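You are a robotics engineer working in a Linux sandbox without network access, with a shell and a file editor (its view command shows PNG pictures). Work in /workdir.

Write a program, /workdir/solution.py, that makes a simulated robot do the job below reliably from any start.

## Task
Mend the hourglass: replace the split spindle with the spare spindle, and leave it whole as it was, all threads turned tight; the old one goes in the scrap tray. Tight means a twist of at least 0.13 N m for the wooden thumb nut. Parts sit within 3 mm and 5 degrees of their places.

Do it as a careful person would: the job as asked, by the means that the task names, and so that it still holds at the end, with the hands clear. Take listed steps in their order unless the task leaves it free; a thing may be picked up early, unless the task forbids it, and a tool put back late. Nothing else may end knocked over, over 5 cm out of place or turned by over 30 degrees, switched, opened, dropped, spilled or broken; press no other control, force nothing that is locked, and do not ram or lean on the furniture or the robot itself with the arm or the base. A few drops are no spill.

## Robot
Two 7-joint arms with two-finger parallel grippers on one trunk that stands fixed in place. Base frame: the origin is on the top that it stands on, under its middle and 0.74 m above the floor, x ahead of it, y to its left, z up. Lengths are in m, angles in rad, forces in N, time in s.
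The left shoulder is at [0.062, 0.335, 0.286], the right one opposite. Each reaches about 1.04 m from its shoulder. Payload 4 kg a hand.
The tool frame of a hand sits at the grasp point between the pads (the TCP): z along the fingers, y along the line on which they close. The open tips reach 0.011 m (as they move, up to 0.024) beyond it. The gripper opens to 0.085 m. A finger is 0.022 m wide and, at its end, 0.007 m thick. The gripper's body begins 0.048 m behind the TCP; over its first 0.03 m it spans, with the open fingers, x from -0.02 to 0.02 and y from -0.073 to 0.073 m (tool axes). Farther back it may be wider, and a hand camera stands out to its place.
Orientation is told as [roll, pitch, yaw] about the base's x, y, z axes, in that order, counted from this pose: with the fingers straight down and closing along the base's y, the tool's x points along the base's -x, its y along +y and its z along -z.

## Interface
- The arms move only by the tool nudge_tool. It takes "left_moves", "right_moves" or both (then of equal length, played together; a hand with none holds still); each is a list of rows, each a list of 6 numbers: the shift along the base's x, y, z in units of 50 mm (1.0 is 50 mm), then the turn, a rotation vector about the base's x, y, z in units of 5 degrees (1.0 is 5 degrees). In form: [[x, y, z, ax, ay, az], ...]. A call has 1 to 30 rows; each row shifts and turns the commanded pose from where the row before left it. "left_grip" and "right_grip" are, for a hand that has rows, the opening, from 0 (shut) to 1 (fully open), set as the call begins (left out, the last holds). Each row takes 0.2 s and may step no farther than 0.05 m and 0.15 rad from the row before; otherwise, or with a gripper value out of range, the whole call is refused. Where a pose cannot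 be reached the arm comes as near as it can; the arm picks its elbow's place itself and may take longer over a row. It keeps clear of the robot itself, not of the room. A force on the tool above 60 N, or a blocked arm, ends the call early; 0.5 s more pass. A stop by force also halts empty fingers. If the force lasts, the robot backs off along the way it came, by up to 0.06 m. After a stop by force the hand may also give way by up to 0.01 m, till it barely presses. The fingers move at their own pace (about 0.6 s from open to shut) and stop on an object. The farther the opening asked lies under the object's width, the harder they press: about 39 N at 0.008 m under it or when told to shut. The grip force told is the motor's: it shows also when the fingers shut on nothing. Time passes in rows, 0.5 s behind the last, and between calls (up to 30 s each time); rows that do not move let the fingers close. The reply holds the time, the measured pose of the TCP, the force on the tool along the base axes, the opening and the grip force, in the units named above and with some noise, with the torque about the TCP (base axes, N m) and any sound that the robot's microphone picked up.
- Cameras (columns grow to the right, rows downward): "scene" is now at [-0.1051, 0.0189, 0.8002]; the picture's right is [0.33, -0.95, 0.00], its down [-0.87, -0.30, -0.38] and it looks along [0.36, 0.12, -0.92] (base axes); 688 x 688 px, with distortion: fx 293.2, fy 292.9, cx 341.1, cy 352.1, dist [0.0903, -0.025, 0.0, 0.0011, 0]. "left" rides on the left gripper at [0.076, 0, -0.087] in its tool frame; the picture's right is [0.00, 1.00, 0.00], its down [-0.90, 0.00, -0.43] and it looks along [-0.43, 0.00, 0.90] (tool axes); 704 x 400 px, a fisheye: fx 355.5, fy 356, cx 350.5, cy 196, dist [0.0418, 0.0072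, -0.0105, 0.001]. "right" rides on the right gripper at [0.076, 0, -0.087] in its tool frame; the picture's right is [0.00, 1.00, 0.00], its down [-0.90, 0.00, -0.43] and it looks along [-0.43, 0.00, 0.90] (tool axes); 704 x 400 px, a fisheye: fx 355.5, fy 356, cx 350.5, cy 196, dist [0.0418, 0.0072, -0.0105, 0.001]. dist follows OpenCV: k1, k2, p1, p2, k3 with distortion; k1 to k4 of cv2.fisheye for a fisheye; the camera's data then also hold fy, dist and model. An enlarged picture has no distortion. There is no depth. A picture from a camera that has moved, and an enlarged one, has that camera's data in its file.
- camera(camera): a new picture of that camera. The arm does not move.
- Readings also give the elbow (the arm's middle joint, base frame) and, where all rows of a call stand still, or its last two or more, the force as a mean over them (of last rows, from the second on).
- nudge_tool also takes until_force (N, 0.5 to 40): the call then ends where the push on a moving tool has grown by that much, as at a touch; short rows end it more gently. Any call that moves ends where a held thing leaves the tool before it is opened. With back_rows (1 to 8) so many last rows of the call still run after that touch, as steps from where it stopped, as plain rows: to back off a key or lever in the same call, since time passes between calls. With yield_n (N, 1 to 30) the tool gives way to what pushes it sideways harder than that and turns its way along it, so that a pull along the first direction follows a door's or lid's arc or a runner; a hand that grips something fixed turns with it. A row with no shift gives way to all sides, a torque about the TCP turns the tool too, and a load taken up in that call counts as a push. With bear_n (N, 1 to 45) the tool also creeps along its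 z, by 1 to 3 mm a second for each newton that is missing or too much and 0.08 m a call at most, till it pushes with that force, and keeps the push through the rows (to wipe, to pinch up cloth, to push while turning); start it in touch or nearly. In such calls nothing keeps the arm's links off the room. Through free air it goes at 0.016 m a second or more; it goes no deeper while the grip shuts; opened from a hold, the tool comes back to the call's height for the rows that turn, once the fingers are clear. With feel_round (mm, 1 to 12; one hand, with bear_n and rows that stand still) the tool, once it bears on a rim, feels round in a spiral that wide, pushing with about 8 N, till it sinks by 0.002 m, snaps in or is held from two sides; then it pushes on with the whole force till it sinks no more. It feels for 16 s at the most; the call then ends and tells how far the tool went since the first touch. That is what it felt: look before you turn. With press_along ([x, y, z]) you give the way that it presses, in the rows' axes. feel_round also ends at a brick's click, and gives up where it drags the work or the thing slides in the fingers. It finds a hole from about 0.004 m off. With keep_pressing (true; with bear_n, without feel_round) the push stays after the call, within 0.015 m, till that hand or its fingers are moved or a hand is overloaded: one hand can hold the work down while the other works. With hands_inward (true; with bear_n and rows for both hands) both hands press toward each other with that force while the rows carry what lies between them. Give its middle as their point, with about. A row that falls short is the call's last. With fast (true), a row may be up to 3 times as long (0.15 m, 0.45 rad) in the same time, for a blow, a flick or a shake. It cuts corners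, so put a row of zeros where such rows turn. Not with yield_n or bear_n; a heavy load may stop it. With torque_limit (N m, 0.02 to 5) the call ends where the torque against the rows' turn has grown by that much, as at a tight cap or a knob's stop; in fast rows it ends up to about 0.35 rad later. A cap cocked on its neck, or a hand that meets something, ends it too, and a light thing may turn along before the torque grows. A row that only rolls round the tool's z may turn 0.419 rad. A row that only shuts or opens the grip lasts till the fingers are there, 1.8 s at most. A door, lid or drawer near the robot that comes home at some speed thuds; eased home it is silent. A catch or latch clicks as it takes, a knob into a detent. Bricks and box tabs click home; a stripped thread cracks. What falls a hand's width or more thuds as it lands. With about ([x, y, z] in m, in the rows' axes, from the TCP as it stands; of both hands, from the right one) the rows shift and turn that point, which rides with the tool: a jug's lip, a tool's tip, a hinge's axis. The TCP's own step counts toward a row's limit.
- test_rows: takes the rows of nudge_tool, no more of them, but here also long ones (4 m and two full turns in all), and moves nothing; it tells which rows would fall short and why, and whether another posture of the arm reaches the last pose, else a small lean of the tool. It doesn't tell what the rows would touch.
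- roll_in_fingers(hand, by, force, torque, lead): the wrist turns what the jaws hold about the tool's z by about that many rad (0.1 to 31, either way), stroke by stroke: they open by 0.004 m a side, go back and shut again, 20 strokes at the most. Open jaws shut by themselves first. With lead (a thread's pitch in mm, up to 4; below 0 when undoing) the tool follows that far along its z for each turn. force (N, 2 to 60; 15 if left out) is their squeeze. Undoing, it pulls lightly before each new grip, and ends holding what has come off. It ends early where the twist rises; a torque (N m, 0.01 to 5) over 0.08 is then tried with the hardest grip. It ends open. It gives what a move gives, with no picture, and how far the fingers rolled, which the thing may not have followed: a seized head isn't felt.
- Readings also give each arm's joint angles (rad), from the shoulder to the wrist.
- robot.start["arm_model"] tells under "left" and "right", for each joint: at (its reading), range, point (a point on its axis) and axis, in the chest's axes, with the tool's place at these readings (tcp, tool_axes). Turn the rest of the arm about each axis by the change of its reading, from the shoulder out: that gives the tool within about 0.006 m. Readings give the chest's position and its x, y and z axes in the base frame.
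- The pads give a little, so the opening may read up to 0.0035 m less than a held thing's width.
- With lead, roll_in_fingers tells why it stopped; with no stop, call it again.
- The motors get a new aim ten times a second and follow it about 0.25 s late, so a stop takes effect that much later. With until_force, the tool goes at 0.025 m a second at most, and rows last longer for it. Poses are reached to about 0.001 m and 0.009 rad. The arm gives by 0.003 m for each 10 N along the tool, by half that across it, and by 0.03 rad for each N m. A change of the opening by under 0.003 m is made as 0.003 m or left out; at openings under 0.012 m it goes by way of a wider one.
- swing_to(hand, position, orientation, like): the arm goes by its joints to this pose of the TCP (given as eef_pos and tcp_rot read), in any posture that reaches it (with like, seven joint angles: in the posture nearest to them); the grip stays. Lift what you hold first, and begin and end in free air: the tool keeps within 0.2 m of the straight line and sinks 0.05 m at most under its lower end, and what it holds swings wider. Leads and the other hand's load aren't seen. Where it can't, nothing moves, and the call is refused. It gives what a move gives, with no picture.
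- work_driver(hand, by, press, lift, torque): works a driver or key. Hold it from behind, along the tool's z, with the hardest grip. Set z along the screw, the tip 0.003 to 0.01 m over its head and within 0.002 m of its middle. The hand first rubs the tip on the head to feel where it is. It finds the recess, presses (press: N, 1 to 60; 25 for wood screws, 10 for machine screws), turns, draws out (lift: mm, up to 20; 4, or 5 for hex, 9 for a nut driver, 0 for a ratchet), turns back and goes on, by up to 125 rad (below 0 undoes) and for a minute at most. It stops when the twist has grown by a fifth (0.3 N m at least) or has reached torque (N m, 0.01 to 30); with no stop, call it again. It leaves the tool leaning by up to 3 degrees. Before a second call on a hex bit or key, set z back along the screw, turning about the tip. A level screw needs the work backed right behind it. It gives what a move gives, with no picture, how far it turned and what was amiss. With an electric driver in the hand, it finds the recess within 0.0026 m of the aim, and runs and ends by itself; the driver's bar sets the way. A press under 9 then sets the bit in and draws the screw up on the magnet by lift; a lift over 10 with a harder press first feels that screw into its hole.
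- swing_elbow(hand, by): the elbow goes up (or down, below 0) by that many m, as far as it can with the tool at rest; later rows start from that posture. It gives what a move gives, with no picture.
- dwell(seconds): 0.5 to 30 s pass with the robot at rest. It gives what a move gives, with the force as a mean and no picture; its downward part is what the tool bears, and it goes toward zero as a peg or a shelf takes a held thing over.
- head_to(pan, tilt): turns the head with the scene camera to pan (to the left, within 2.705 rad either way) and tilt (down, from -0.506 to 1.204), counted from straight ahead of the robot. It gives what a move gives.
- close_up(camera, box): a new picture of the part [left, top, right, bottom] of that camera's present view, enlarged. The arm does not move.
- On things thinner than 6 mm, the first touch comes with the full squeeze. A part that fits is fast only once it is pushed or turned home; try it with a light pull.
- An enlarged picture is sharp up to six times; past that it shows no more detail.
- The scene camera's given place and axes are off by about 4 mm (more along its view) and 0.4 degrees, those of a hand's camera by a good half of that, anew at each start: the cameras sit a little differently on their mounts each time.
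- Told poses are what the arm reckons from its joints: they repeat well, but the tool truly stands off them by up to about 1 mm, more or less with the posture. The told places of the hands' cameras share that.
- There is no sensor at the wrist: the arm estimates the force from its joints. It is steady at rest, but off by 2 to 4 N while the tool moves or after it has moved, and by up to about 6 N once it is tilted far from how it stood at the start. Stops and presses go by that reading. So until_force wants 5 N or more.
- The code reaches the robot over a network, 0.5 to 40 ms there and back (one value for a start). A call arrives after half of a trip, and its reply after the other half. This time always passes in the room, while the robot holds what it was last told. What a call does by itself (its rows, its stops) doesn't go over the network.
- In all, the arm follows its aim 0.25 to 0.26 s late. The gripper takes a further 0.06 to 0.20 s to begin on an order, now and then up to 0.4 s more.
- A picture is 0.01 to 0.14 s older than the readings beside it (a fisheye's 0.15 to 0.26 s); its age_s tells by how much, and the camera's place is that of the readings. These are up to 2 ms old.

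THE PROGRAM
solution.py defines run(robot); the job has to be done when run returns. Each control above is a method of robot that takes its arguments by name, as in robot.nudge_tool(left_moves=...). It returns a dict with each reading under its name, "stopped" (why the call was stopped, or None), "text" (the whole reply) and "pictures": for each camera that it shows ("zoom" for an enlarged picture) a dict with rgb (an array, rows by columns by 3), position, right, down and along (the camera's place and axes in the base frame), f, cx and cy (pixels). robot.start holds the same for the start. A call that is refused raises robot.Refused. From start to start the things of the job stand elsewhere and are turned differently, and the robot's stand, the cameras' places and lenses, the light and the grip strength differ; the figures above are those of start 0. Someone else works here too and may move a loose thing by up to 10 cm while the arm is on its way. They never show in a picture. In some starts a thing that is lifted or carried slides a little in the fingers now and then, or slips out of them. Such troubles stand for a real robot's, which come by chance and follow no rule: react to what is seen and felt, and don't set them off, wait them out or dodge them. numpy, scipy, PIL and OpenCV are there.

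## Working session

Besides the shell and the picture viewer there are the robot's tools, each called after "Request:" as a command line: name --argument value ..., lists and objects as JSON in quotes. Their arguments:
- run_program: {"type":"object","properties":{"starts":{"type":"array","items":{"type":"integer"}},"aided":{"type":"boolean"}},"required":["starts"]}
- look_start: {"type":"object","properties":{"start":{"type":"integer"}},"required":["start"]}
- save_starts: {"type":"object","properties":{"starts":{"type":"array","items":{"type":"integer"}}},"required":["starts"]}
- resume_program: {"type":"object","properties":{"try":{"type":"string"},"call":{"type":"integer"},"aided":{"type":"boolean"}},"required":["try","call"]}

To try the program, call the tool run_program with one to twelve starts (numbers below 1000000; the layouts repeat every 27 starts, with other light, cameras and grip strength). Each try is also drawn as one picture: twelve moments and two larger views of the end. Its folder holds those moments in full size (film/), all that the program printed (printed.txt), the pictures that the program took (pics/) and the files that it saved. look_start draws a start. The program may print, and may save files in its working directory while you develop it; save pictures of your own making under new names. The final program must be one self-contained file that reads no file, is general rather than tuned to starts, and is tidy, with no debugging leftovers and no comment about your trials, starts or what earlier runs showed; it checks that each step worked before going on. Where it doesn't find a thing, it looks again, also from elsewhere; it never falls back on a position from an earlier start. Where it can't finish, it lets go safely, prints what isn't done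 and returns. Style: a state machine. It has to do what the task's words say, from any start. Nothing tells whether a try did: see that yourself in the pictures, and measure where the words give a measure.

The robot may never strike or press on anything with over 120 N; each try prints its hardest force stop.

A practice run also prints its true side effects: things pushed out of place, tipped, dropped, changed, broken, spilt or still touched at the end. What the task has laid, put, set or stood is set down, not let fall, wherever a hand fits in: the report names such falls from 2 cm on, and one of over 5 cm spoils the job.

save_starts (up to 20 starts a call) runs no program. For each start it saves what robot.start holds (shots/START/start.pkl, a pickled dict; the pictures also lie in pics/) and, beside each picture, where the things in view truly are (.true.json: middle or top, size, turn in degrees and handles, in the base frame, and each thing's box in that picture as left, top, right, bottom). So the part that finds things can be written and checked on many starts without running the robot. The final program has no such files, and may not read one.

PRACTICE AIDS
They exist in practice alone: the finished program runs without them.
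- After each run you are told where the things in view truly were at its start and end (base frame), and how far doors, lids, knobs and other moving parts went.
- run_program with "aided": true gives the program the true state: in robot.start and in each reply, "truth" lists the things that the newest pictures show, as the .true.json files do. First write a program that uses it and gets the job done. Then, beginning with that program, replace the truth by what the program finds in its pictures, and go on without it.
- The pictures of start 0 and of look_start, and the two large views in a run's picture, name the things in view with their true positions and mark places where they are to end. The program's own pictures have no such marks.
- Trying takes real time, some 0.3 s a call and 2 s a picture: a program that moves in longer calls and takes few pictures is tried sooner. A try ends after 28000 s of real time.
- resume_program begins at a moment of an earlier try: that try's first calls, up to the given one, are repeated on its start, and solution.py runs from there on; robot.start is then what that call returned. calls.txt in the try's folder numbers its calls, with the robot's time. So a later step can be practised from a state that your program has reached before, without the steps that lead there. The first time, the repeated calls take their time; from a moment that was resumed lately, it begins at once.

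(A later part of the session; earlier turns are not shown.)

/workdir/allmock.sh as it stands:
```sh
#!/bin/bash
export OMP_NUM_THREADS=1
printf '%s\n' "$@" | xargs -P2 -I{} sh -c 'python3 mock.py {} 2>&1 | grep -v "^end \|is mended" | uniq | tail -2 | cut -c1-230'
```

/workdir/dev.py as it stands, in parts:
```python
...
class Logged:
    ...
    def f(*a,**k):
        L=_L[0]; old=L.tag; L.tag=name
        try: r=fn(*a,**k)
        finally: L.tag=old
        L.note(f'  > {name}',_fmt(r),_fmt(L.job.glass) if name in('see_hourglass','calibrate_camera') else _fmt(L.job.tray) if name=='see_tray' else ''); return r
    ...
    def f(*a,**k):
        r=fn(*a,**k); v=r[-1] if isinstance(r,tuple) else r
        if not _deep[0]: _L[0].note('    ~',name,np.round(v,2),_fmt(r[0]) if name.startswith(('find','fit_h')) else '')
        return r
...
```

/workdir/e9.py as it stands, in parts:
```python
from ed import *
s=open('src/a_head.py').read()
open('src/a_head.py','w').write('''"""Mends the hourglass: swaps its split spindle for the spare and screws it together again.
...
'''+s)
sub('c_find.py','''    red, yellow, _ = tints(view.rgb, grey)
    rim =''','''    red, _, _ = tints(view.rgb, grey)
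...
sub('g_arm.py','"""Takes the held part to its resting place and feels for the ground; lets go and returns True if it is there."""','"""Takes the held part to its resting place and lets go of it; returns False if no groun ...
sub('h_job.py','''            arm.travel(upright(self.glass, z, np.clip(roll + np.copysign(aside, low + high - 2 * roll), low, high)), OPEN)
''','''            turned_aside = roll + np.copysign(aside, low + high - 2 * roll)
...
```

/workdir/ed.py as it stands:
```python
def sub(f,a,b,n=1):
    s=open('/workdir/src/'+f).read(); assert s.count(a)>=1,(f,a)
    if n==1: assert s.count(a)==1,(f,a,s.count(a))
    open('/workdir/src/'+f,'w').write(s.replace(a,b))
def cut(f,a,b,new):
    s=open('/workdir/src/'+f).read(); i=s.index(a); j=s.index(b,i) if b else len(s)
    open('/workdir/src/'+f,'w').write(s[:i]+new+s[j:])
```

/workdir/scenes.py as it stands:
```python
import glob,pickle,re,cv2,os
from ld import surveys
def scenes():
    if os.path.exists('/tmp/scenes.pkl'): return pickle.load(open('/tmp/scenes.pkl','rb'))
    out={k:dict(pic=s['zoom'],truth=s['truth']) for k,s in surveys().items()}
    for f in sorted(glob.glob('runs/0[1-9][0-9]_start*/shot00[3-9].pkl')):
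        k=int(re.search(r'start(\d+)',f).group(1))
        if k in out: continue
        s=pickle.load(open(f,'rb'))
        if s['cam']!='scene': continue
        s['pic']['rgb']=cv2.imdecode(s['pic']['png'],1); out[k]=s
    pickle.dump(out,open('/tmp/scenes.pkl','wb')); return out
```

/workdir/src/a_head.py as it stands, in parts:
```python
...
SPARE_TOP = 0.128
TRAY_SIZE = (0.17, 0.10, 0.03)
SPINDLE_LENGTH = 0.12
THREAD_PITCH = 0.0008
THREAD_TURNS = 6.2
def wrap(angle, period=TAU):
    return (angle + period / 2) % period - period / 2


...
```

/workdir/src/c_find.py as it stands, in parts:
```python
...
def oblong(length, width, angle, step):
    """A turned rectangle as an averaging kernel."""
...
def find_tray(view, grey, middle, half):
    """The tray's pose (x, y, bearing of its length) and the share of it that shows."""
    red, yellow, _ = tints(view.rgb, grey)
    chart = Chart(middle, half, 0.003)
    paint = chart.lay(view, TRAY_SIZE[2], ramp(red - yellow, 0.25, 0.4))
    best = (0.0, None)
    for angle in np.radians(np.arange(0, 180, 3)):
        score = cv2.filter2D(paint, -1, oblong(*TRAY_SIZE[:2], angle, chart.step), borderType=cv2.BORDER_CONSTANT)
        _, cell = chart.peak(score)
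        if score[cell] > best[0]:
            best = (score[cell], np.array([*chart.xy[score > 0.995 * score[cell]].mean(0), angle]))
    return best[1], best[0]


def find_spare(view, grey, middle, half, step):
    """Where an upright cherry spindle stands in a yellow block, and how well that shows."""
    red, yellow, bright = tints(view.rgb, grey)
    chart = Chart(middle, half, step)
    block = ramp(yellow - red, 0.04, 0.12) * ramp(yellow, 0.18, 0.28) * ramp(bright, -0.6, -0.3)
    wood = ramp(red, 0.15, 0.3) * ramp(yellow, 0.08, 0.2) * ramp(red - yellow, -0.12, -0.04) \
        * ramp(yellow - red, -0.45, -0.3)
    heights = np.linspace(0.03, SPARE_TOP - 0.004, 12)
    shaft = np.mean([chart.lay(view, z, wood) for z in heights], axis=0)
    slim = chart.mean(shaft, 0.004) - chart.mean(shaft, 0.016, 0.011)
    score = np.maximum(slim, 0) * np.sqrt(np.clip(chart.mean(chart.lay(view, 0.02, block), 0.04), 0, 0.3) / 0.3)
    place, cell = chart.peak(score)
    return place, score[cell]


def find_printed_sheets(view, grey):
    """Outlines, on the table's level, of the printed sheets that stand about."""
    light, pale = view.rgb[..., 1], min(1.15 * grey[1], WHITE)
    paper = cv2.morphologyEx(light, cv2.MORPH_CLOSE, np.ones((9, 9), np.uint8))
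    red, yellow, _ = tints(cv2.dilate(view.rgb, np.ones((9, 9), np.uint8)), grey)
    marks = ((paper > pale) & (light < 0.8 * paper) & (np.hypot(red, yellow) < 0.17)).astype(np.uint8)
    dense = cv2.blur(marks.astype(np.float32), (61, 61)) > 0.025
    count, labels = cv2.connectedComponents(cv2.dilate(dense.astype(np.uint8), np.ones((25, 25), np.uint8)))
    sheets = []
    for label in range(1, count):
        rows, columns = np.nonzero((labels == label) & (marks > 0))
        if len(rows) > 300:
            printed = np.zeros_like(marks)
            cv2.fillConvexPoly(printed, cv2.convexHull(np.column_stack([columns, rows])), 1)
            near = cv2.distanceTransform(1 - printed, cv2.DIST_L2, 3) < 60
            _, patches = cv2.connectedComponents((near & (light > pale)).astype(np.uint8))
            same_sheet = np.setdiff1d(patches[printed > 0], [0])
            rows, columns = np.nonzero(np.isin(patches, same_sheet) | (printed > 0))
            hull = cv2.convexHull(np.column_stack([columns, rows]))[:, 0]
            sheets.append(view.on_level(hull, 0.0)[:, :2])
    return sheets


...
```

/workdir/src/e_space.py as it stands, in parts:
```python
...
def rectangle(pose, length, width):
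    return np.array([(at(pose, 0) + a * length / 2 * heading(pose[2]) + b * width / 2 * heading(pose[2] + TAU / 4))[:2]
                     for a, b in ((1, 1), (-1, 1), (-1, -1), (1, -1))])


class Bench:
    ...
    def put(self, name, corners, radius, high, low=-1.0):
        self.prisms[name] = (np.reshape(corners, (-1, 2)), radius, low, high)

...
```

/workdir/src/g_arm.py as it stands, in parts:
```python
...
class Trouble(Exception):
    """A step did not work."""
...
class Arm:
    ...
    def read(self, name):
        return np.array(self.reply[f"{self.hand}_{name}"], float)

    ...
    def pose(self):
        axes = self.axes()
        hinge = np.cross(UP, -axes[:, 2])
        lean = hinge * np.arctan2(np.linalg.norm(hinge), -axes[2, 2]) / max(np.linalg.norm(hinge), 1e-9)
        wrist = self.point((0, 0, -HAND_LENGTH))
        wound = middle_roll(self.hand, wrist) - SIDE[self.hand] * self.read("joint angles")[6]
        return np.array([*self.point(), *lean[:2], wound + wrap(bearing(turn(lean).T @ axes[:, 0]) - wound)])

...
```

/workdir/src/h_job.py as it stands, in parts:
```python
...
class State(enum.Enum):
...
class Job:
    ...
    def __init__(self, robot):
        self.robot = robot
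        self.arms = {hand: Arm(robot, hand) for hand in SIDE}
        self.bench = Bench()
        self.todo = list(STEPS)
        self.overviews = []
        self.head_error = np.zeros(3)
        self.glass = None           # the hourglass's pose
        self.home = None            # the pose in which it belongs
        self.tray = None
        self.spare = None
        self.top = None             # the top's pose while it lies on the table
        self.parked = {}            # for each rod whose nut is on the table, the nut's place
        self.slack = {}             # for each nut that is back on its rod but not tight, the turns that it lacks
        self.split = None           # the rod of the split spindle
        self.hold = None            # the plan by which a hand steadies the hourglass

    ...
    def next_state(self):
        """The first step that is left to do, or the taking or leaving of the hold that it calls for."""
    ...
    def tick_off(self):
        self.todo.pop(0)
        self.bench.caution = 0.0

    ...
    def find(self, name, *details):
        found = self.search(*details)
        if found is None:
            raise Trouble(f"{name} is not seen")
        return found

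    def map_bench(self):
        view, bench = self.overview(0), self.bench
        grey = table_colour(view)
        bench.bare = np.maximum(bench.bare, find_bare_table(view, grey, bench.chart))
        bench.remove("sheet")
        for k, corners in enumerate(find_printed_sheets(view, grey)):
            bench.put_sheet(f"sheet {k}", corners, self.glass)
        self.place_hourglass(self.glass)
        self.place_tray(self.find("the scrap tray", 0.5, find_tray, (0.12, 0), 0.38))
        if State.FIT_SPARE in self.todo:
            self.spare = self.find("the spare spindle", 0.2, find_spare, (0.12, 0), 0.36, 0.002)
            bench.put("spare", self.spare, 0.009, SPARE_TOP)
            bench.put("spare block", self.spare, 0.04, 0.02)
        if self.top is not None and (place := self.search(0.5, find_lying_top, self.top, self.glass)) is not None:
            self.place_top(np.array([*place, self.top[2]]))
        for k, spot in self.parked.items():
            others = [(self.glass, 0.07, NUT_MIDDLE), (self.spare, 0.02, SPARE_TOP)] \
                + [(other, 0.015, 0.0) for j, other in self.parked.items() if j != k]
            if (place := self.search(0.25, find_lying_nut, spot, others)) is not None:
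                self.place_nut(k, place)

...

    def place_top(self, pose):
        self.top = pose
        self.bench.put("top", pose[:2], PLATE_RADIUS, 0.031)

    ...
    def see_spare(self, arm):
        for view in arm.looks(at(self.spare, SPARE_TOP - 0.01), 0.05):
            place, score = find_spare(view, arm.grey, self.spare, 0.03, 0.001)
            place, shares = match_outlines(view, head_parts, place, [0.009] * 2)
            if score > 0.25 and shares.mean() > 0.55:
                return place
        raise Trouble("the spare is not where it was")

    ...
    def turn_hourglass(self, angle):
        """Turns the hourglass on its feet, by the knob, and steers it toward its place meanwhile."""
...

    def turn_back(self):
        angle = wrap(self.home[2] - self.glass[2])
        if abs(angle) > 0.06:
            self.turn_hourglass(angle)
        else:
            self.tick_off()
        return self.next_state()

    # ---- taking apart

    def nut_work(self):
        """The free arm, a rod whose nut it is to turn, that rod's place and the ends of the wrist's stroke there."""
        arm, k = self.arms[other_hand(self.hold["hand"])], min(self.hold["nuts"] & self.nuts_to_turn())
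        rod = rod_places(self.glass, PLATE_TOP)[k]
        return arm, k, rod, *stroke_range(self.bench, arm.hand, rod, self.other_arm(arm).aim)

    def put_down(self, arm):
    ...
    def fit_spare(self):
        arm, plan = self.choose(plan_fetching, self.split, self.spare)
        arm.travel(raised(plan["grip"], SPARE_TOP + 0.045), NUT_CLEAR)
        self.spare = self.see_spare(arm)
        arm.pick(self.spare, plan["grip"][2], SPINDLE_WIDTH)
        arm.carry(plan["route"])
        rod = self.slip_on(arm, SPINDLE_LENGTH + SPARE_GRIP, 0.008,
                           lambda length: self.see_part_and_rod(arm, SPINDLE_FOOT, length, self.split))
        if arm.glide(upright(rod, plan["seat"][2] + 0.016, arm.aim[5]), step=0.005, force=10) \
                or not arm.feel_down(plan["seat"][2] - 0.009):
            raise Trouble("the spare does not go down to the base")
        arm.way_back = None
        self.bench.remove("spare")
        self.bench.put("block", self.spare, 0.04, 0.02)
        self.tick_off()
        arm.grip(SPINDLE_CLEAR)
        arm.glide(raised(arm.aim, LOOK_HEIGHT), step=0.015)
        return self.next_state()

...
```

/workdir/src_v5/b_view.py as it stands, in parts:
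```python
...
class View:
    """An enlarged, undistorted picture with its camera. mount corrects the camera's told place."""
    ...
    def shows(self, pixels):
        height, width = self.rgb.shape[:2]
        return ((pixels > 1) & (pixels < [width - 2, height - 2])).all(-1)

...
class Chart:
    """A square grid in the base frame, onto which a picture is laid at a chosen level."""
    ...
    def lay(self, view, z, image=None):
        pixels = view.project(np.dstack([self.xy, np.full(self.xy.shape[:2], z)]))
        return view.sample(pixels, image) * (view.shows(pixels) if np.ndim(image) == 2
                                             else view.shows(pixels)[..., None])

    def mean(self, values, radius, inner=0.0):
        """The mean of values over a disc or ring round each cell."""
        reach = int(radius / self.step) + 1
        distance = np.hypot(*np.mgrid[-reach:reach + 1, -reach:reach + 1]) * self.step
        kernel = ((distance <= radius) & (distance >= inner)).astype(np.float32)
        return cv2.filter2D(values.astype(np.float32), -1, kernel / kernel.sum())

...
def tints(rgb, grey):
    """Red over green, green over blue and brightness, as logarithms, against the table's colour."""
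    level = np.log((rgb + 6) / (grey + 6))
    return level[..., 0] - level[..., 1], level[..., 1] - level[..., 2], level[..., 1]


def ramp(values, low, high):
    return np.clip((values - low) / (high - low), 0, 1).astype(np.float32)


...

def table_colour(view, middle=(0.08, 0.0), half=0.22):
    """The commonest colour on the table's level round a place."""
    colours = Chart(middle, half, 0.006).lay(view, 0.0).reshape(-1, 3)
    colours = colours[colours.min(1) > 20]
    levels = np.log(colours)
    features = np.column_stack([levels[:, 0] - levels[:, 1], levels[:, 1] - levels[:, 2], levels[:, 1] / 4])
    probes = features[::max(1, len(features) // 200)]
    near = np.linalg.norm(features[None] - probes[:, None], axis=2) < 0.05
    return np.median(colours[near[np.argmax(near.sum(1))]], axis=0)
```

View /workdir/pics/a.png

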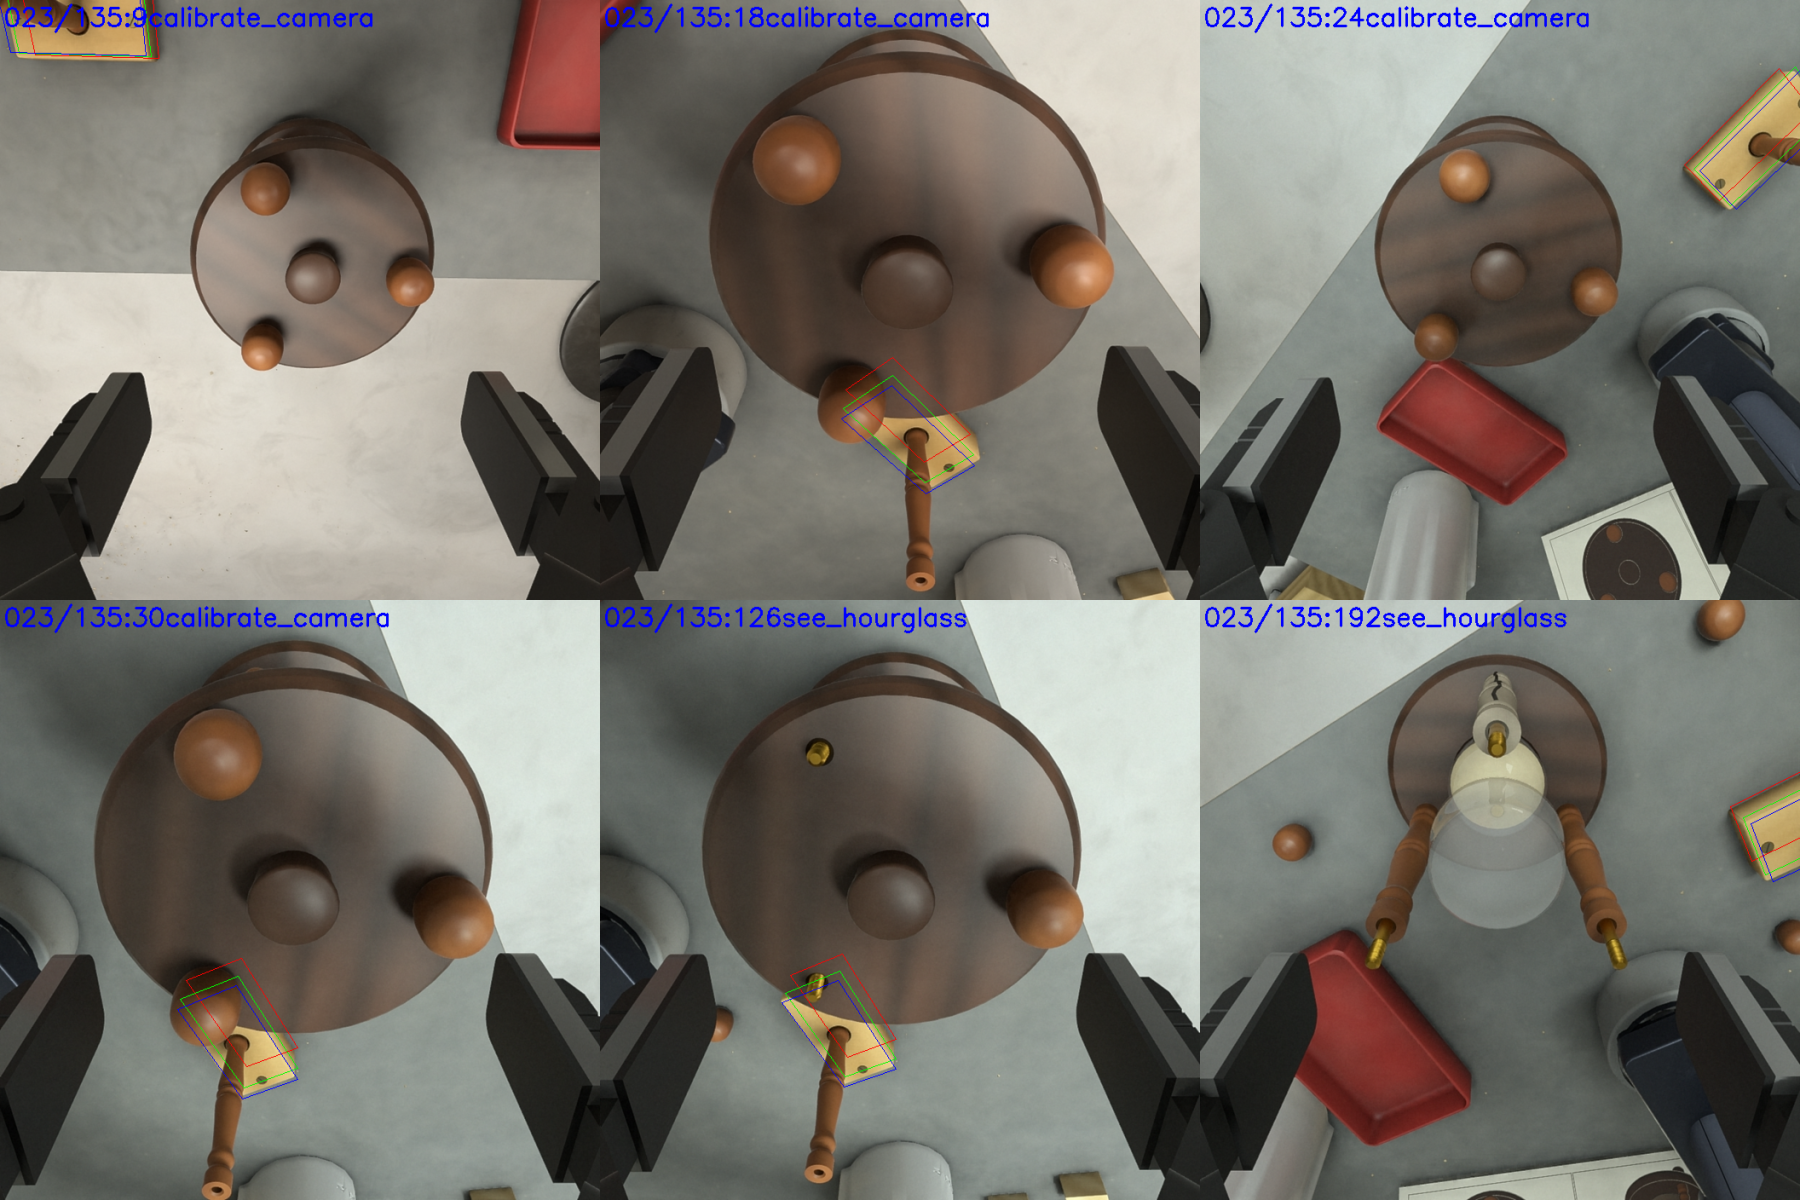

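```bash
cd /workdir && export OMP_NUM_THREADS=1 && cat > e10.py <<'EOF'
from ed import *
sub('a_head.py','TRAY_SIZE = (0.17, 0.10, 0.03)\n','TRAY_SIZE = (0.17, 0.10, 0.03)\nBLOCK_SIZE = (0.09, 0.044, 0.03)\n')
sub('c_find.py','''def table_colour(''','''def pine(rgb, grey):
    """How much each pixel looks like the yellow wood of the spare's block."""
    red, yellow, bright = tints(rgb, grey)
    return ramp(yellow - red, 0.04, 0.12) * ramp(yellow, 0.18, 0.28) * ramp(bright, -0.6, -0.3)


def table_colour(''')
sub('c_find.py','''    red, yellow, bright = tints(view.rgb, grey)
    chart = Chart(middle, half, step)
    block = ramp(yellow - red, 0.04, 0.12) * ramp(yellow, 0.18, 0.28) * ramp(bright, -0.6, -0.3)
''','''    red, yellow, _ = tints(view.rgb, grey)
    chart = Chart(middle, half, step)
    block = chart.mean(chart.lay(view, 0.02, pine(view.rgb, grey)), 0.04)
''')
sub('c_find.py','np.sqrt(np.clip(chart.mean(chart.lay(view, 0.02, block), 0.04), 0, 0.3) / 0.3)','np.sqrt(ramp(block, 0, 0.3))')
sub('c_find.py','''def find_printed_sheets(''','''def find_block(view, grey, spare):
    """The pose of the oblong block in whose middle the spare stands, and the share of it that shows."""
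    chart = Chart(spare, 0.06, 0.002)
    wood = chart.lay(view, BLOCK_SIZE[2], pine(view.rgb, grey))
    angles = np.radians(np.arange(0, 180, 3))
    shares = [cv2.filter2D(wood, -1, oblong(*BLOCK_SIZE[:2], angle, chart.step))[30, 30] for angle in angles]
    return np.array([*spare, angles[np.argmax(shares)]]), max(shares)


def find_printed_sheets(''')
sub('h_job.py','''            bench.put("spare block", self.spare, 0.04, 0.02)
''','''            block = self.find("the spare's block", 0.15, find_block, self.spare)
            bench.put("block", rectangle(block, *BLOCK_SIZE[:2]), 0.0, BLOCK_SIZE[2])
''')
sub('h_job.py','''        self.bench.put("block", self.spare, 0.04, 0.02)
''','')
EOF
python3 e10.py && cat > t32.py <<'EOF'
exec(open('t8.py').read().split("if __name__")[0])
from scenes import scenes
S=scenes(); o=[]
for k in sorted(S):
    s=S[k]; v=View(s['pic']); grey=table_colour(v)
    p,sc=find_spare(v,grey,(0.12,0),.36,.002)
    b,sh=find_block(v,grey,p); tr=[t for t in s['truth'] if 'spare' in t['name']]
    o.append('%d:%d/%.2f(%s)'%(k,np.degrees(b[2]),sh,(1000*(p-tr[0]['centre'][:2])).round().astype(int) if tr else ''))
print(' '.join(o))
EOF
python3 t32.py; grep -n '"spare"\|"block"' src/*.py
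```

```text
src/f_plan.py:203:    plans, details = [], dict(other=rest_pose(other_hand(hand)), ignore=["spare"])
src/h_job.py:163:            bench.put("spare", self.spare, 0.009, SPARE_TOP)
src/h_job.py:518:        self.bench.remove("spare")
src/h_job.py:519:        self.bench.put("block", self.spare, 0.04, 0.02)Traceback (most recent call last):
  File "/workdir/e10.py", line 3, in <module>
    sub('c_find.py','''def table_colour(''','''def pine(rgb, grey):
    ~~~^^^^^^^^^^^^^^^^^^^^^^^^^^^^^^^^^^^^^^^^^^^^^^^^^^^^^^^^^^^^
        """How much each pixel looks like the yellow wood of the spare's block."""
        ^^^^^^^^^^^^^^^^^^^^^^^^^^^^^^^^^^^^^^^^^^^^^^^^^^^^^^^^^^^^^^^^^^^^^^^^^^
    ...<3 lines>...
    
    
    def table_colour(''')
    ^^^^^^^^^^^^^^^^^^^^^
  File "/workdir/ed.py", line 2, in sub
    s=open('/workdir/src/'+f).read(); assert s.count(a)>=1,(f,a)
                                             ^^^^^^^^^^^^^
AssertionError: ('c_find.py', 'def table_colour(')
python3.13: can't open file '/workdir/t32.py': [Errno 2] No such file or directory
```

```bash
cd /workdir && export OMP_NUM_THREADS=1 && sed -i "2d" e10.py && sed -i "s/^sub('c_find.py','''def table_colour(/sub('b_view.py','''def table_colour(/" e10.py && python3 e10.py && cat > t32.py <<'EOF'
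exec(open('t8.py').read().split("if __name__")[0])
from scenes import scenes
S=scenes(); o=[]
for k in sorted(S):
    s=S[k]; v=View(s['pic']); grey=table_colour(v)
    p,sc=find_spare(v,grey,(0.12,0),.36,.002)
    b,sh=find_block(v,grey,p); tr=[t for t in s['truth'] if 'spare' in t['name']]
    o.append('%d:%d/%.2f(%s)'%(k,np.degrees(b[2]),sh,(1000*(p-tr[0]['centre'][:2])).round().astype(int) if tr else ''))
print(' '.join(o))
EOF
python3 t32.py; grep -n '"spare"\|"block"\|BLOCK' src/*.py
```

```text
0:90/0.82([-14   8]) 3:90/0.82([-2 -6]) 9:84/0.73([ 8 -4]) 11:93/0.79([0 4]) 13:90/0.82([ 2 -2]) 14:90/0.80([4 2]) 15:87/0.74([4 4]) 16:87/0.80([-2  0]) 20:87/0.71([0 4]) 21:90/0.74([ 6 10]) 23:72/0.34([14 -8]) 26:90/0.76([-2 -2]) 28:84/0.75([ 8 -4]) 29:96/0.74([ 6 -4]) 31:84/0.69([ 4 -4]) 32:96/0.71([-2  4]) 33:87/0.79([-2  4]) 34:84/0.75([-2  2]) 35:87/0.73([ 6 -4]) 37:84/0.74([-2  6]) 39:84/0.73([8 4]) 44:90/0.81([-4  2]) 45:90/0.46([0 6]) 46:90/0.79([2 2]) 54:90/0.85([-8 -2]) 57:84/0.75([ 6 -2]) 58:84/0.70([-4  2]) 60:87/0.80([-4  6]) 66:84/0.73([0 4]) 72:96/0.45([ 2 -4]) 74:84/0.71([2 4]) 76:96/0.71([ 0 -4]) 77:75/0.35([ 6 -4]) 78:84/0.75([-8  6]) 79:87/0.77([4 2]) 80:90/0.77([-4  2]) 84:87/0.78([6 8]) 85:90/0.76([12 -2]) 87:90/0.81([-10   2]) 93:90/0.79([ 6 -2]) 97:90/0.84([ 0 -2]) 99:90/0.44([6 6]) 101:87/0.74([2 2]) 102:87/0.73([2 8]) 103:96/0.74([-2  4]) 104:69/0.34([  6 -12]) 105:84/0.74([2 4]) 107:90/0.75([ 2 -8]) 109:90/0.85([-2 -6]) 112:90/0.76([-2 12]) 114:90/0.81([ 0 -4]) 126:93/0.45([0 8]) 127:90/0.76([-4 -6]) 131:72/0.34([ 2 -2])
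src/a_head.py:32:BLOCK_SIZE = (0.09, 0.044, 0.03)
src/c_find.py:73:    wood = chart.lay(view, BLOCK_SIZE[2], pine(view.rgb, grey))
src/c_find.py:75:    shares = [cv2.filter2D(wood, -1, oblong(*BLOCK_SIZE[:2], angle, chart.step))[30, 30] for angle in angles]
src/f_plan.py:203:    plans, details = [], dict(other=rest_pose(other_hand(hand)), ignore=["spare"])
src/h_job.py:163:            bench.put("spare", self.spare, 0.009, SPARE_TOP)
src/h_job.py:165:            bench.put("block", rectangle(block, *BLOCK_SIZE[:2]), 0.0, BLOCK_SIZE[2])
src/h_job.py:519:        self.bench.remove("spare")
```

```bash
cd /workdir && export OMP_NUM_THREADS=1 && cat > e11.py <<'EOF'
from ed import *
cut('c_find.py','def find_block(','def find_printed_sheets(','''def find_block(view, grey, spare):
    """The bearing of the oblong block in whose middle the spare stands; a part of it may be hidden."""
    red, yellow, _ = tints(view.rgb, grey)
    chart = Chart(spare, 0.07, 0.002)
    likeness = chart.lay(view, BLOCK_SIZE[2], pine(view.rgb, grey) - ramp(-np.hypot(red, yellow), -0.12, -0.07))
    near = np.linalg.norm(chart.xy - spare, axis=2) < 0.009
    return max(np.radians(np.arange(0, 180, 3)), key=lambda angle: cv2.filter2D(
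        likeness, -1, oblong(*BLOCK_SIZE[:2], angle, chart.step))[near].max())


''')
EOF
python3 e11.py && cat > t32.py <<'EOF'
exec(open('t8.py').read().split("if __name__")[0])
from scenes import scenes
S=scenes(); o=[]
for k in sorted(S):
    s=S[k]; v=View(s['pic']); grey=table_colour(v)
    p,sc=find_spare(v,grey,(0.12,0),.36,.002)
    o.append('%d:%.0f'%(k,np.degrees(find_block(v,grey,p))))
print(' '.join(o))
EOF
python3 t32.py
```

```text
0:90 3:90 9:90 11:90 13:90 14:90 15:90 16:90 20:93 21:93 23:87 26:90 28:90 29:90 31:90 32:90 33:90 34:90 35:90 37:90 39:90 44:90 45:96 46:90 54:90 57:90 58:90 60:90 66:90 72:93 74:90 76:90 77:84 78:90 79:90 80:90 84:90 85:90 87:90 93:90 97:90 99:96 101:90 102:93 103:90 104:69 105:90 107:90 109:90 112:90 114:90 126:93 127:90 131:72
```

```bash
cd /workdir && export OMP_NUM_THREADS=1 && cat > e12.py <<'EOF'
from ed import *
cut('h_job.py','''            self.spare = self.find("the spare spindle"''','''        if self.top is not None and''','''            place = self.find("the spare spindle", 0.2, find_spare, (0.12, 0), 0.36, 0.002)
            self.place_spare(np.array([*place, find_block(view, grey, place)]))
''')
sub('h_job.py','''    def place_top(self, pose):''','''    def place_spare(self, pose):
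        self.spare = pose
        self.bench.put("spare", pose[:2], 0.009, SPARE_TOP)
        self.bench.put("block", rectangle(pose, *BLOCK_SIZE[:2]), 0.0, BLOCK_SIZE[2])

    def place_top(self, pose):''')
sub('h_job.py','''        self.spare = None
''','''        self.spare = None           # the spare's place, with the bearing of its block
''')
sub('h_job.py','''        self.spare = self.see_spare(arm)
''','''        self.place_spare(np.array([*self.see_spare(arm), self.spare[2]]))
''')
cut('h_job.py','''    def turn_back(self):''','''    # ---- taking apart''','''    def turn_back(self):
        self.look_down()
        angle = wrap(self.home[2] - self.glass[2])
        if abs(angle) > 0.06:
            self.turn_hourglass(angle)
        else:
            self.tick_off()
        return self.next_state()

''')
EOF
grep -n "min(self.arms.values()" src/h_job.py; cat dev.py | head -80; cat mock.py | head -120
```

```text
435:        arm = min(self.arms.values(), key=lambda arm: np.linalg.norm(arm.aim[:2] - self.glass[:2]))
460:        arm = min(self.arms.values(), key=lambda arm: np.linalg.norm(arm.aim[:2] - self.tray[:2]) - arm.is_holding())
649:        arm = min(self.arms.values(), key=lambda arm: np.linalg.norm(arm.aim[:2] - self.glass[:2]))


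# ================================================================ development only
import pickle as _pk, time as _tm, traceback as _tb
MOST_TROUBLES=6
class Logged:
    def __init__(s, r):
        s.r=r; s.start=r.start; s.Refused=r.Refused; s.n=0; s.truth=r.start.get('truth') or []; s.f=open('log.txt','a'); s.pics=[]; s.tag=''; s.t=r.start['time_s']; s.job=None; s.prev={}
    def note(s,*a): print(*a,file=s.f,flush=True)
    def changes(s):
        o=[]; cnt={}
        for t in s.truth:
            i=cnt[t['name']]=cnt.get(t['name'],0)+1; key=(t['name'],i)
            v=(tuple(t.get('centre',t.get('top'))),t['yaw'],t.get('tilt'))
            if s.prev.get(key)!=v and t['name']!='hourglass leaflet':
                nm=t['name'].replace('hourglass ','').replace('wooden thumb ','').replace(' spindle','')
                o.append('%s%d(%s y%d t%s)'%(nm,i,','.join('%d'%round(x*1000) for x in v[0]),v[1],v[2]))
            s.prev[key]=v
        return ' '.join(o)
    def __getattr__(s,name):
        fn=getattr(s.r,name)
        def call(**k):
            try: r=fn(**k)
            except s.Refused as e: s.note(s.n,name,'REFUSED',e); s.n+=1; raise
            s.n+=1
            if r.get('truth'): s.truth=r['truth']
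            h=k.get('hand') or ('left' if 'left_moves' in k else 'right' if 'right_moves' in k else None)
            s.t=r.get('time_s',s.t); o=f"{s.n} t{s.t:.0f} {name[:5]}"
            if h and h+'_eef_pos' in r:
                o+=f" {h[0]} n{len(k.get(h+'_moves',[]))} {np.round(np.array(r[h+'_eef_pos'])*1000,1).tolist()} r{np.round(np.degrees(r[h+'_tcp_rot']),1).tolist()} F{r[h+'_ft_force']} Tz{r[h+'_wrist_torque'][2]} g{r[h+'_finger_gap']*1000:.1f}/{r[h+'_gripper_force']:.0f} J3 {r[h+'_joint angles'][2]:.1f}"
                o+=''.join(f' {a}={b}' for a,b in k.items() if a in('until_force','torque_limit'))
            ex=[l for l in r['text'].split('\n') if l and not l.startswith(('left','right','chest','head ','time','truth'))] if name not in('camera','close_up') else []
            s.note(o,('STOP '+r['stopped']) if r.get('stopped') else '',str(ex)[:300] if ex else '','|',s.changes())
            if name=='close_up':
                a=s.job.arms.get(k['camera']); p=r['pictures']['zoom']
                s.pics.append(dict(n=s.n,tag=s.tag,cam=k['camera'],pic={**{q:v for q,v in p.items() if q!='rgb'},'png':cv2.imencode('.png',p['rgb'])[1]},truth=s.truth,glass=None if s.job.glass is None else s.job.glass.copy(),parked=dict(s.job.parked),top=s.job.top,spare=s.job.spare,tray=s.job.tray,
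                    **({} if a is None else dict(mount=a.mount.copy(),grey=a.grey,place=a.point(),rot=a.read('tcp_rot'),gap=a.gap()))))
                _pk.dump(s.pics[-1],open('shot%03d.pkl'%s.n,'wb')); s.pics.pop()
            return r
        return call
def _fmt(r):
    if isinstance(r,tuple): return ' '.join(_fmt(x) for x in r)
    return str(np.round(np.array(r,float)*1000,1).tolist()) if isinstance(r,np.ndarray) else '' if isinstance(r,View) else str(r)
_L=[None]
def _traced(name):
    fn=getattr(Job,name); static=isinstance(Job.__dict__[name],staticmethod)
    def f(*a,**k):
        L=_L[0]; old=L.tag; L.tag=name
        try: r=fn(*a,**k)
        finally: L.tag=old
        L.note(f'  > {name}',_fmt(r),_fmt(L.job.glass) if name in('see_hourglass','calibrate_camera') else _fmt(L.job.tray) if name=='see_tray' else ''); return r
    setattr(Job,name,staticmethod(f) if static else f)
def _scored(name):
    fn=globals()[name]
    def f(*a,**k):
        r=fn(*a,**k); v=r[-1] if isinstance(r,tuple) else r
        if not _deep[0]: _L[0].note('    ~',name,np.round(v,2),_fmt(r[0]) if name.startswith(('find','fit_h')) else '')
        return r
    def g(*a,**k):
        _deep[0]+=1
        try: return f2(*a,**k)
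        finally: _deep[0]-=1
    f2=fn
    fn=g
    globals()[name]=f
_deep=[0]
for _n in 'find_hourglass find_tray find_spare find_split find_lying_top find_lying_nut tray_filling match_outlines fit_outlines fit_mount fit_heights'.split(): _scored(_n)
_lu=Arm.line_up
def _line_up(self,target,z,tip=(0,0,0),roll=None):
    _lu(self,target,z,tip,roll); self.robot.note('  > line_up miss',np.round((self.point(tip)[:2]-target[:2])*1000,2),'tip',np.round(np.array(tip)*1000,1),'aim off',np.round((self.point()-self.aim[:3])*1000,1))
Arm.line_up=_line_up
def _dump(job,state):
    d={k:v for k,v in job.__dict__.items() if k not in('robot','arms','bench','overviews')}
    d['todo']=[t.name for t in job.todo]
    _pk.dump(dict(job=d,bench={k:v for k,v in job.bench.__dict__.items() if k!='chart'},state=state.name,n=job.robot.n,
        arms={h:{k:v for k,v in a.__dict__.items() if k not in('robot','reply')} for h,a in job.arms.items()}),open('ck%03d_%s.pkl'%(job.robot.n,state.name),'wb'))
def _staged(name):
    fn=getattr(Job,name)
    def f(self):
        if name=='fit_spare' and MIDSURVEY and not self.__dict__.get('mid'): self.mid=True; return State.SURVEY
# dry run of the whole state machine on a surveyed layout; hand vision is stubbed.  mock.py START [split]
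import sys,os,re,pickle,time,numpy as np
from ld import *
K=int(sys.argv[1]); SPLIT=int(sys.argv[2]) if len(sys.argv)>2 else None
S=layouts()[K]; start=pickle.load(open('shots/%d/start.pkl'%(K%27),'rb'))
src=open('solution.py').read(); d='/tmp/mock/%d'%K
os.makedirs(d,exist_ok=True); os.chdir(d); os.system('rm -f %s/*'%d)
exec(src)
base=[t for t in S['truth'] if t['name']=='hourglass base'][0]
class R:
    class Refused(Exception): pass
    def __init__(s):
        s.start={**start,'truth':S['truth']}; s.t=0; s.stop=None
        s.p={h:np.array(start[h+'_eef_pos'],float) for h in SIDE}; s.R={h:Rotation.from_euler('xyz',start[h+'_tcp_rot']) for h in SIDE}; s.g={h:.085 for h in SIDE}; s.f={h:0 for h in SIDE}
    def rep(s,stop=None,**k):
        r=dict(start); r.update(time_s=s.t,stopped=stop,text='',truth=S['truth'],**k)
        for h in SIDE:
            r[h+'_eef_pos']=s.p[h].tolist(); r[h+'_tcp_rot']=s.R[h].as_euler('xyz').tolist(); r[h+'_finger_gap']=s.g[h]; r[h+'_gripper_force']=s.f[h]
            A=s.R[h].as_matrix()@np.diag([-1.,1,-1]); hg=np.cross(UP,-A[:,2]); n=np.linalg.norm(hg); l=hg*np.arctan2(n,-A[2,2])/max(n,1e-9)
            r[h+'_joint angles']=posture(h,np.array([[*s.p[h],*l[:2],bearing(turn(l).T@A[:,0])]]))[0][0].tolist()
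        return r
    def nudge_tool(s,**k):
        stop=None
        for h in SIDE:
            rows=k.get(h+'_moves')
            if rows is None: continue
            assert 1<=len(rows)<=30
            if h+'_grip' in k:
                assert 0<=k[h+'_grip']<=1; g=k[h+'_grip']*.085; tag=_L[0].tag; tilted=s.R[h].apply([0,0,1])[2]<.9
                w=.0145 if (tilted and 'free' not in tag) or tag in('pull_split','fit_spare') else .0212 if tag in('unscrew','screw_on','set_nut','free_nut') else .0255
                s.g[h]=max(g,w); s.f[h]=20*(g<w)
            for r in rows:
                r=np.array(r); assert np.linalg.norm(r[:3])<=1.0001
                a=np.radians(5*r[3:]); z=s.R[h].apply([0,0,1])
                assert np.linalg.norm(a)<=.15 or (np.linalg.norm(np.cross(a,z))<.01 and np.linalg.norm(r[:3])<.02),(r,z)
                s.p[h]=s.p[h]+r[:3]*.05; s.R[h]=Rotation.from_rotvec(a)*s.R[h]
            if k.get('until_force')==5 and len(rows)<30: stop='the force on the tool changed by as much as was asked'; s.p[h]=s.p[h]+[0,0,.008 if s.p[h][2]<.1 else .003]
            if k.get('torque_limit'): stop='the torque grew by the amount asked'
            s.t+=.2*len(rows)+.5
        return s.rep(stop)
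    def swing_to(s,hand,position,orientation,like):
        s.p[hand]=np.array(position); s.R[hand]=Rotation.from_euler('xyz',orientation); s.t+=3; return s.rep()
    def head_to(s,**k): return s.rep()
    def roll_in_fingers(s,hand,**k): s.g[hand]=.03; s.f[hand]=0; s.t+=10; return {**s.rep(),'text':'the twist at the wrist rose to the torque asked for'}
    def camera(s,camera): return dict(text='',pictures={'scene':S['scene']})
    def close_up(s,camera,box):
        assert box[2]>box[0] and box[3]>box[1],box
        return dict(text='',pictures={'zoom':S['zoom'] if camera=='scene' else S['views'][0][0]})
def cc(self,arm): arm.grey=table_colour(self.overviews[0]); self.place_hourglass(np.array([*base['centre'][:2],np.radians(base['yaw']-90)]))
Job.calibrate_camera=cc
_fh=find_hourglass
find_hourglass=lambda v,g,guess,half,step,nuts=(0,1,2):_fh(v,g,guess,half,step,nuts) if _L[0].tag=='survey' else (guess.copy(),1.)
match_outlines=lambda v,parts,guess,spans:(parts(guess),(np.array(guess,float),np.ones(3)))[1]
fit_outlines=lambda sights,guess,spread,start=None:(sights(np.array(guess)),(np.array(guess,float),np.ones(8)))[1]
_ft=find_tray; find_tray=lambda v,g,m,h:_ft(v,g,m,h) if h>.3 else (m.copy(),1.)
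_fs=find_spare; find_spare=lambda v,g,m,h,s:_fs(v,g,m,h,s) if h>.3 else (m.copy(),1.)
_nm=nut_marks; bump=lambda ch:1-np.linalg.norm(ch.xy-ch.xy.mean((0,1)),axis=2)
nut_marks=lambda v,g,ch,f:_nm(v,g,ch,f) if ch.step>.001 else bump(ch)
_rm=rod_marks; rod_marks=lambda v,g,ch:_rm(v,g,ch) if ch.step>.001 else bump(ch)
tray_filling=lambda *a:.2; find_lying_top=lambda v,g,n,gl:(n[:2],1.); find_lying_nut=lambda v,g,n,o:(n[:2],1.)
find_split=lambda *a:(SPLIT or 0,1.)
out=[]
def tell(name,f):
    fn=globals()[name]
    def g(*a,**k): r=fn(*a,**k); out.append(f(r) if r else name[5:7]+'-'); return r
    globals()[name]=g
tell('plan_hold',lambda p:'[H%s m%.1f spin%.0f %s]'%(p['hand'][0],p['merit']-2*len(p['nuts']),np.degrees(p['spin']),''.join(map(str,p['nuts']))))
for n in 'pulling fetching capping lifting setting'.split(): tell('plan_'+n,lambda p,n=n:'%s%s%d'%(n[:2],p['hand'][0].upper(),p['merit']*1000))
t0=time.time(); run(R()); print(K%27,' '.join(out),'%.0fs'%(time.time()-t0))
```

```bash
cd /workdir && export OMP_NUM_THREADS=1 && python3 - <<'EOF'
s=open('e12.py').read()
s=s[:s.index("cut('h_job.py','''    def turn_back")]
s+='''
cut('h_job.py',"    def turn_back(self):","    # ---- taking apart","""    def turn_to_home(self):
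        \\"\\"\\"The angle by which the hourglass has to be turned to stand as it did; zero if that is slight.\\"\\"\\"
        angle = wrap(self.home[2] - self.glass[2])
        return angle if abs(angle) > 0.06 else 0.0

    def turn_back(self):
        if self.turn_to_home():
            self.turn_hourglass(self.turn_to_home())
        else:
            self.tick_off()
        return self.next_state()

""")
sub('h_job.py',"Checks that the top and the three nuts sit at their heights.","Checks that the top and the three nuts sit at their heights, and that the hourglass stands as it did.")
sub('h_job.py',"""[State.SCREW_ON] * len(loose) + [State.TURN_BACK]
            raise Trouble("a nut does not sit down on the top")
""","""[State.SCREW_ON] * len(loose)
            raise Trouble("a nut does not sit down on the top")
        if self.turn_to_home():
            self.todo.insert(0, State.TURN_BACK)
            return self.next_state()
""")
'''
open('e12.py','w').write(s)
EOF
python3 e12.py && awk 'length>120' src/*.py; sed -n '/def inspect/,/# ---- when/p' src/h_job.py; ./build.sh dev; time ./allmock.sh 0 1 2 3 4 5 6 7 8 9 10 11 12 13 14 15 16 17 18 19 20 21 23 26
```

```text
    def inspect(self):
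        """Checks that the top and the three nuts sit at their heights, and that the hourglass stands as it did."""
        arm = min(self.arms.values(), key=lambda arm: np.linalg.norm(arm.aim[:2] - self.glass[:2]))
        self.other_arm(arm).rest()
        view = self.see_hourglass(arm, arm.aim[5])
        heights, shares = fit_heights(view, self.glass)
        loose = {k for k in range(3) if heights[k] > 0.0025 or shares[k] < 0.3}
        if loose:
            self.slack = dict.fromkeys(loose, LAST_TURNS)
            self.todo[:0] = [State.SCREW_ON] * len(loose)
            raise Trouble("a nut does not sit down on the top")
        if self.turn_to_home():
            self.todo.insert(0, State.TURN_BACK)
            return self.next_state()
        arm.rest()
        self.tick_off()
        print("The hourglass is mended.")
        return State.DONE

    # ---- when a step fails
2054 solution.py
1 [Hl m1.4 spin0 01] [Hl m0.8 spin120 2] [Hl m1.2 spin0 2] liL-3 liR6 puL65 pu- fe- feR19 ca- caR19 se- seR20 seL17 seR17 se- seR18 [Hl m1.2 spin0 02] [Hl m1.0 spin-120 1] [Hl m1.4 spin0 1] 24s
0 [Hr m1.8 spin0 12] [Hl m1.8 spin0 0] liL-70 liR-146 pu- puR75 feL19 fe- caL19 ca- seL21 seR20 seL18 seR20 seL20 se- [Hr m1.8 spin0 12] [Hl m1.8 spin0 0] 24s
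3 [Hl m0.4 spin40 01] [Hl m0.8 spin0 01] [Hl m0.4 spin120 2] [Hl m0.8 spin0 2] liL-35 liR4 puL74 pu- fe- feR19 ca- caR19 seL19 seR19 se- seR20 se- seR18 [Hl m0.8 spin0 02] [Hl m0.4 spin120 1] [Hl m0.8 spin0 1] 25s
2 [Hl m1.7 spin0 02] [Hr m1.6 spin0 1] liL33 liR-232 puL75 puR75 feL19 fe- caL18 ca- seL21 seR21 seL17 seR20 se- seR21 [Hr m1.9 spin0 12] [Hl m1.7 spin0 0] 38s
4 [Hl m1.8 spin0 01] [Hl m1.2 spin120 2] [Hl m1.6 spin0 2] li- liR31 puL74 pu- fe- feR4 ca- caR19 se- seR18 se- seR20 se- seR18 [Hl m1.6 spin0 02] [Hl m1.4 spin-120 1] [Hl m1.8 spin0 1] 29s
5 [Hl m1.9 spin0 02] [Hr m1.9 spin0 1] liL-58 liR-142 puL74 puR74 feL3 fe- caL19 ca- seL13 seR21 seL20 seR21 seL21 seR19 [Hl m1.9 spin0 02] [Hr m1.9 spin0 1] 30s
6 [Hr m1.6 spin0 12] [Hr m1.0 spin120 0] [Hr m1.4 spin0 0] li- liR-188 puL67 puR75 feL16 fe- ca- caR19 seL20 seR21 seL18 se- seL15 se- [Hr m1.4 spin0 01] [Hr m1.2 spin-120 2] [Hr m1.6 spin0 2] 34s
7 [Hl m1.8 spin0 01] [Hl m1.2 spin120 2] [Hl m1.6 spin0 2] liL0 liR9 puL74 pu- fe- feR19 ca- caR19 se- seR20 seL20 seR19 se- seR18 [Hl m1.6 spin0 02] [Hl m1.4 spin-120 1] [Hl m1.8 spin0 1] 36s
8 [Hl m1.5 spin0 01] [Hl m0.8 spin120 2] [Hl m1.2 spin0 2] liL-24 liR23 puL75 pu- fe- feR7 ca- caR19 seL19 seR19 se- seR18 se- seR18 [Hl m1.3 spin0 02] [Hl m1.1 spin-120 1] [Hl m1.5 spin0 1] 31s
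9 [Hl m1.9 spin0 01] [Hl m1.3 spin120 2] [Hl m1.7 spin0 2] liL31 liR31 puL74 pu- fe- feR19 caL19 caR19 seL21 seR21 se- seR20 se- seR18 [Hl m1.7 spin0 02] [Hl m1.5 spin-120 1] [Hl m1.9 spin0 1] 35s
10 [Hl m1.7 spin0 01] [Hr m1.7 spin0 2] liL-13 liR4 puL75 pu- fe- feR19 ca- caR19 se- seR19 seL21 seR19 seL20 seR21 [Hl m1.7 spin0 01] [Hr m1.7 spin0 2] 25s
11 [Hl m1.7 spin0 12] [Hl m1.1 spin120 0] [Hl m1.5 spin0 0] liL-89 liR-204 pu- puR73 feL19 fe- caL19 ca- seL20 seR20 se- seR20 seL20 seR20 [Hl m1.5 spin0 01] [Hl m1.3 spin-120 2] [Hl m1.7 spin0 2] 31s
12 [Hl m1.9 spin0 01] [Hr m1.4 spin0 2] liL-59 liR-55 puL73 pu- fe- feR19 ca- caR19 se- seR20 seL19 seR21 seL18 seR19 [Hl m1.9 spin0 01] [Hr m1.4 spin0 2] 25s
14 [Hl m1.7 spin0 01] [Hl m1.0 spin120 2] [Hl m1.4 spin0 2] liL15 liR15 puL68 pu- fe- feR19 caL19 caR19 seL20 seR21 se- seR20 se- seR20 [Hl m1.5 spin0 02] [Hl m1.3 spin-120 1] [Hl m1.7 spin0 1] 28s
13 [Hl m1.8 spin0 12] [Hr m1.6 spin0 0] liL-9 liR-90 pu- puR75 feL19 feR19 caL19 ca- seL21 seR20 se- seR19 seL21 seR20 [Hl m1.8 spin0 12] [Hr m1.8 spin0 0] 41s
15 [Hl m1.9 spin0 01] [Hl m1.3 spin120 2] [Hl m1.7 spin0 2] liL8 liR19 puL74 pu- fe- feR8 ca- caR19 se- seR20 seL18 seR18 se- seR19 [Hl m1.7 spin0 02] [Hl m1.5 spin-120 1] [Hl m1.9 spin0 1] 26s
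16 [Hr m1.8 spin0 12] [Hl m1.6 spin0 0] liL-50 liR-228 pu- puR75 feL19 fe- caL19 ca- seL21 seR21 seL17 seR19 seL20 se- [Hr m1.8 spin0 12] [Hl m1.7 spin0 0] 31s
17 [Hl m1.6 spin0 01] [Hl m1.0 spin120 2] [Hl m1.4 spin0 2] liL-13 liR4 puL69 pu- fe- feR19 ca- caR19 seL17 seR14 seL21 seR21 se- seR20 [Hl m1.4 spin0 02] [Hl m1.2 spin-120 1] [Hl m1.6 spin0 1] 27s
18 [Hr m0.6 spin20 01] [Hr m1.0 spin0 01] [Hr m0.6 spin120 2] [Hr m1.0 spin0 2] liL-29 liR-198 puL75 puR75 feL19 fe- caL18 ca- seL18 seR17 seL16 se- seL21 seR21 [Hr m1.1 spin0 02] [Hr m0.7 spin120 1] [Hr m1.1 spin0 1] 25s
20 [Hl m1.9 spin0 01] [Hl m1.3 spin120 2] [Hl m1.7 spin0 2] liL-48 liR-48 puL75 pu- fe- feR6 caL18 caR18 seL12 seR13 seL20 seR19 seL21 seR21 [Hl m1.7 spin0 02] [Hl m1.5 spin-120 1] [Hl m1.9 spin0 1] 28s
19 [Hr m1.7 spin0 12] [Hr m1.0 spin120 0] [Hr m1.4 spin0 0] liL-85 liR-232 pu- puR74 feL7 fe- caL19 ca- seL19 se- seL20 seR20 seL19 se- [Hr m1.5 spin0 01] [Hr m1.3 spin-120 2] [Hr m1.7 spin0 2] 44s
21 [Hl m0.8 spin20 02] [Hl m1.2 spin0 02] [Hr m1.0 spin0 1] liL-88 liR24 puL74 pu- fe- feR5 ca- caR19 seL19 seR19 seL20 seR21 seL20 seR19 [Hl m1.2 spin0 02] [Hr m1.0 spin0 1] 26s
23 [Hl m1.7 spin0 12] [Hr m0.7 spin120 0] [Hr m1.1 spin0 0] li- liR-171 puL75 puR75 feL1 fe- ca- caR19 seL21 seR21 se- seR18 se- seR20 [Hl m1.6 spin0 01] [Hl m1.4 spin-120 2] [Hl m1.8 spin0 2] 56s
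26 [Hl m1.8 spin0 12] [Hl m1.2 spin120 0] [Hl m1.6 spin0 0] liL-168 liR-184 pu- puR75 feL6 fe- caL7 ca- se- seR20 seL17 seR19 se- seR20 [Hl m1.6 spin0 01] [Hl m1.4 spin-120 2] [Hl m1.8 spin0 2] 35s
real	6m28.573s
user	12m31.384s
sys	0m8.888s
```

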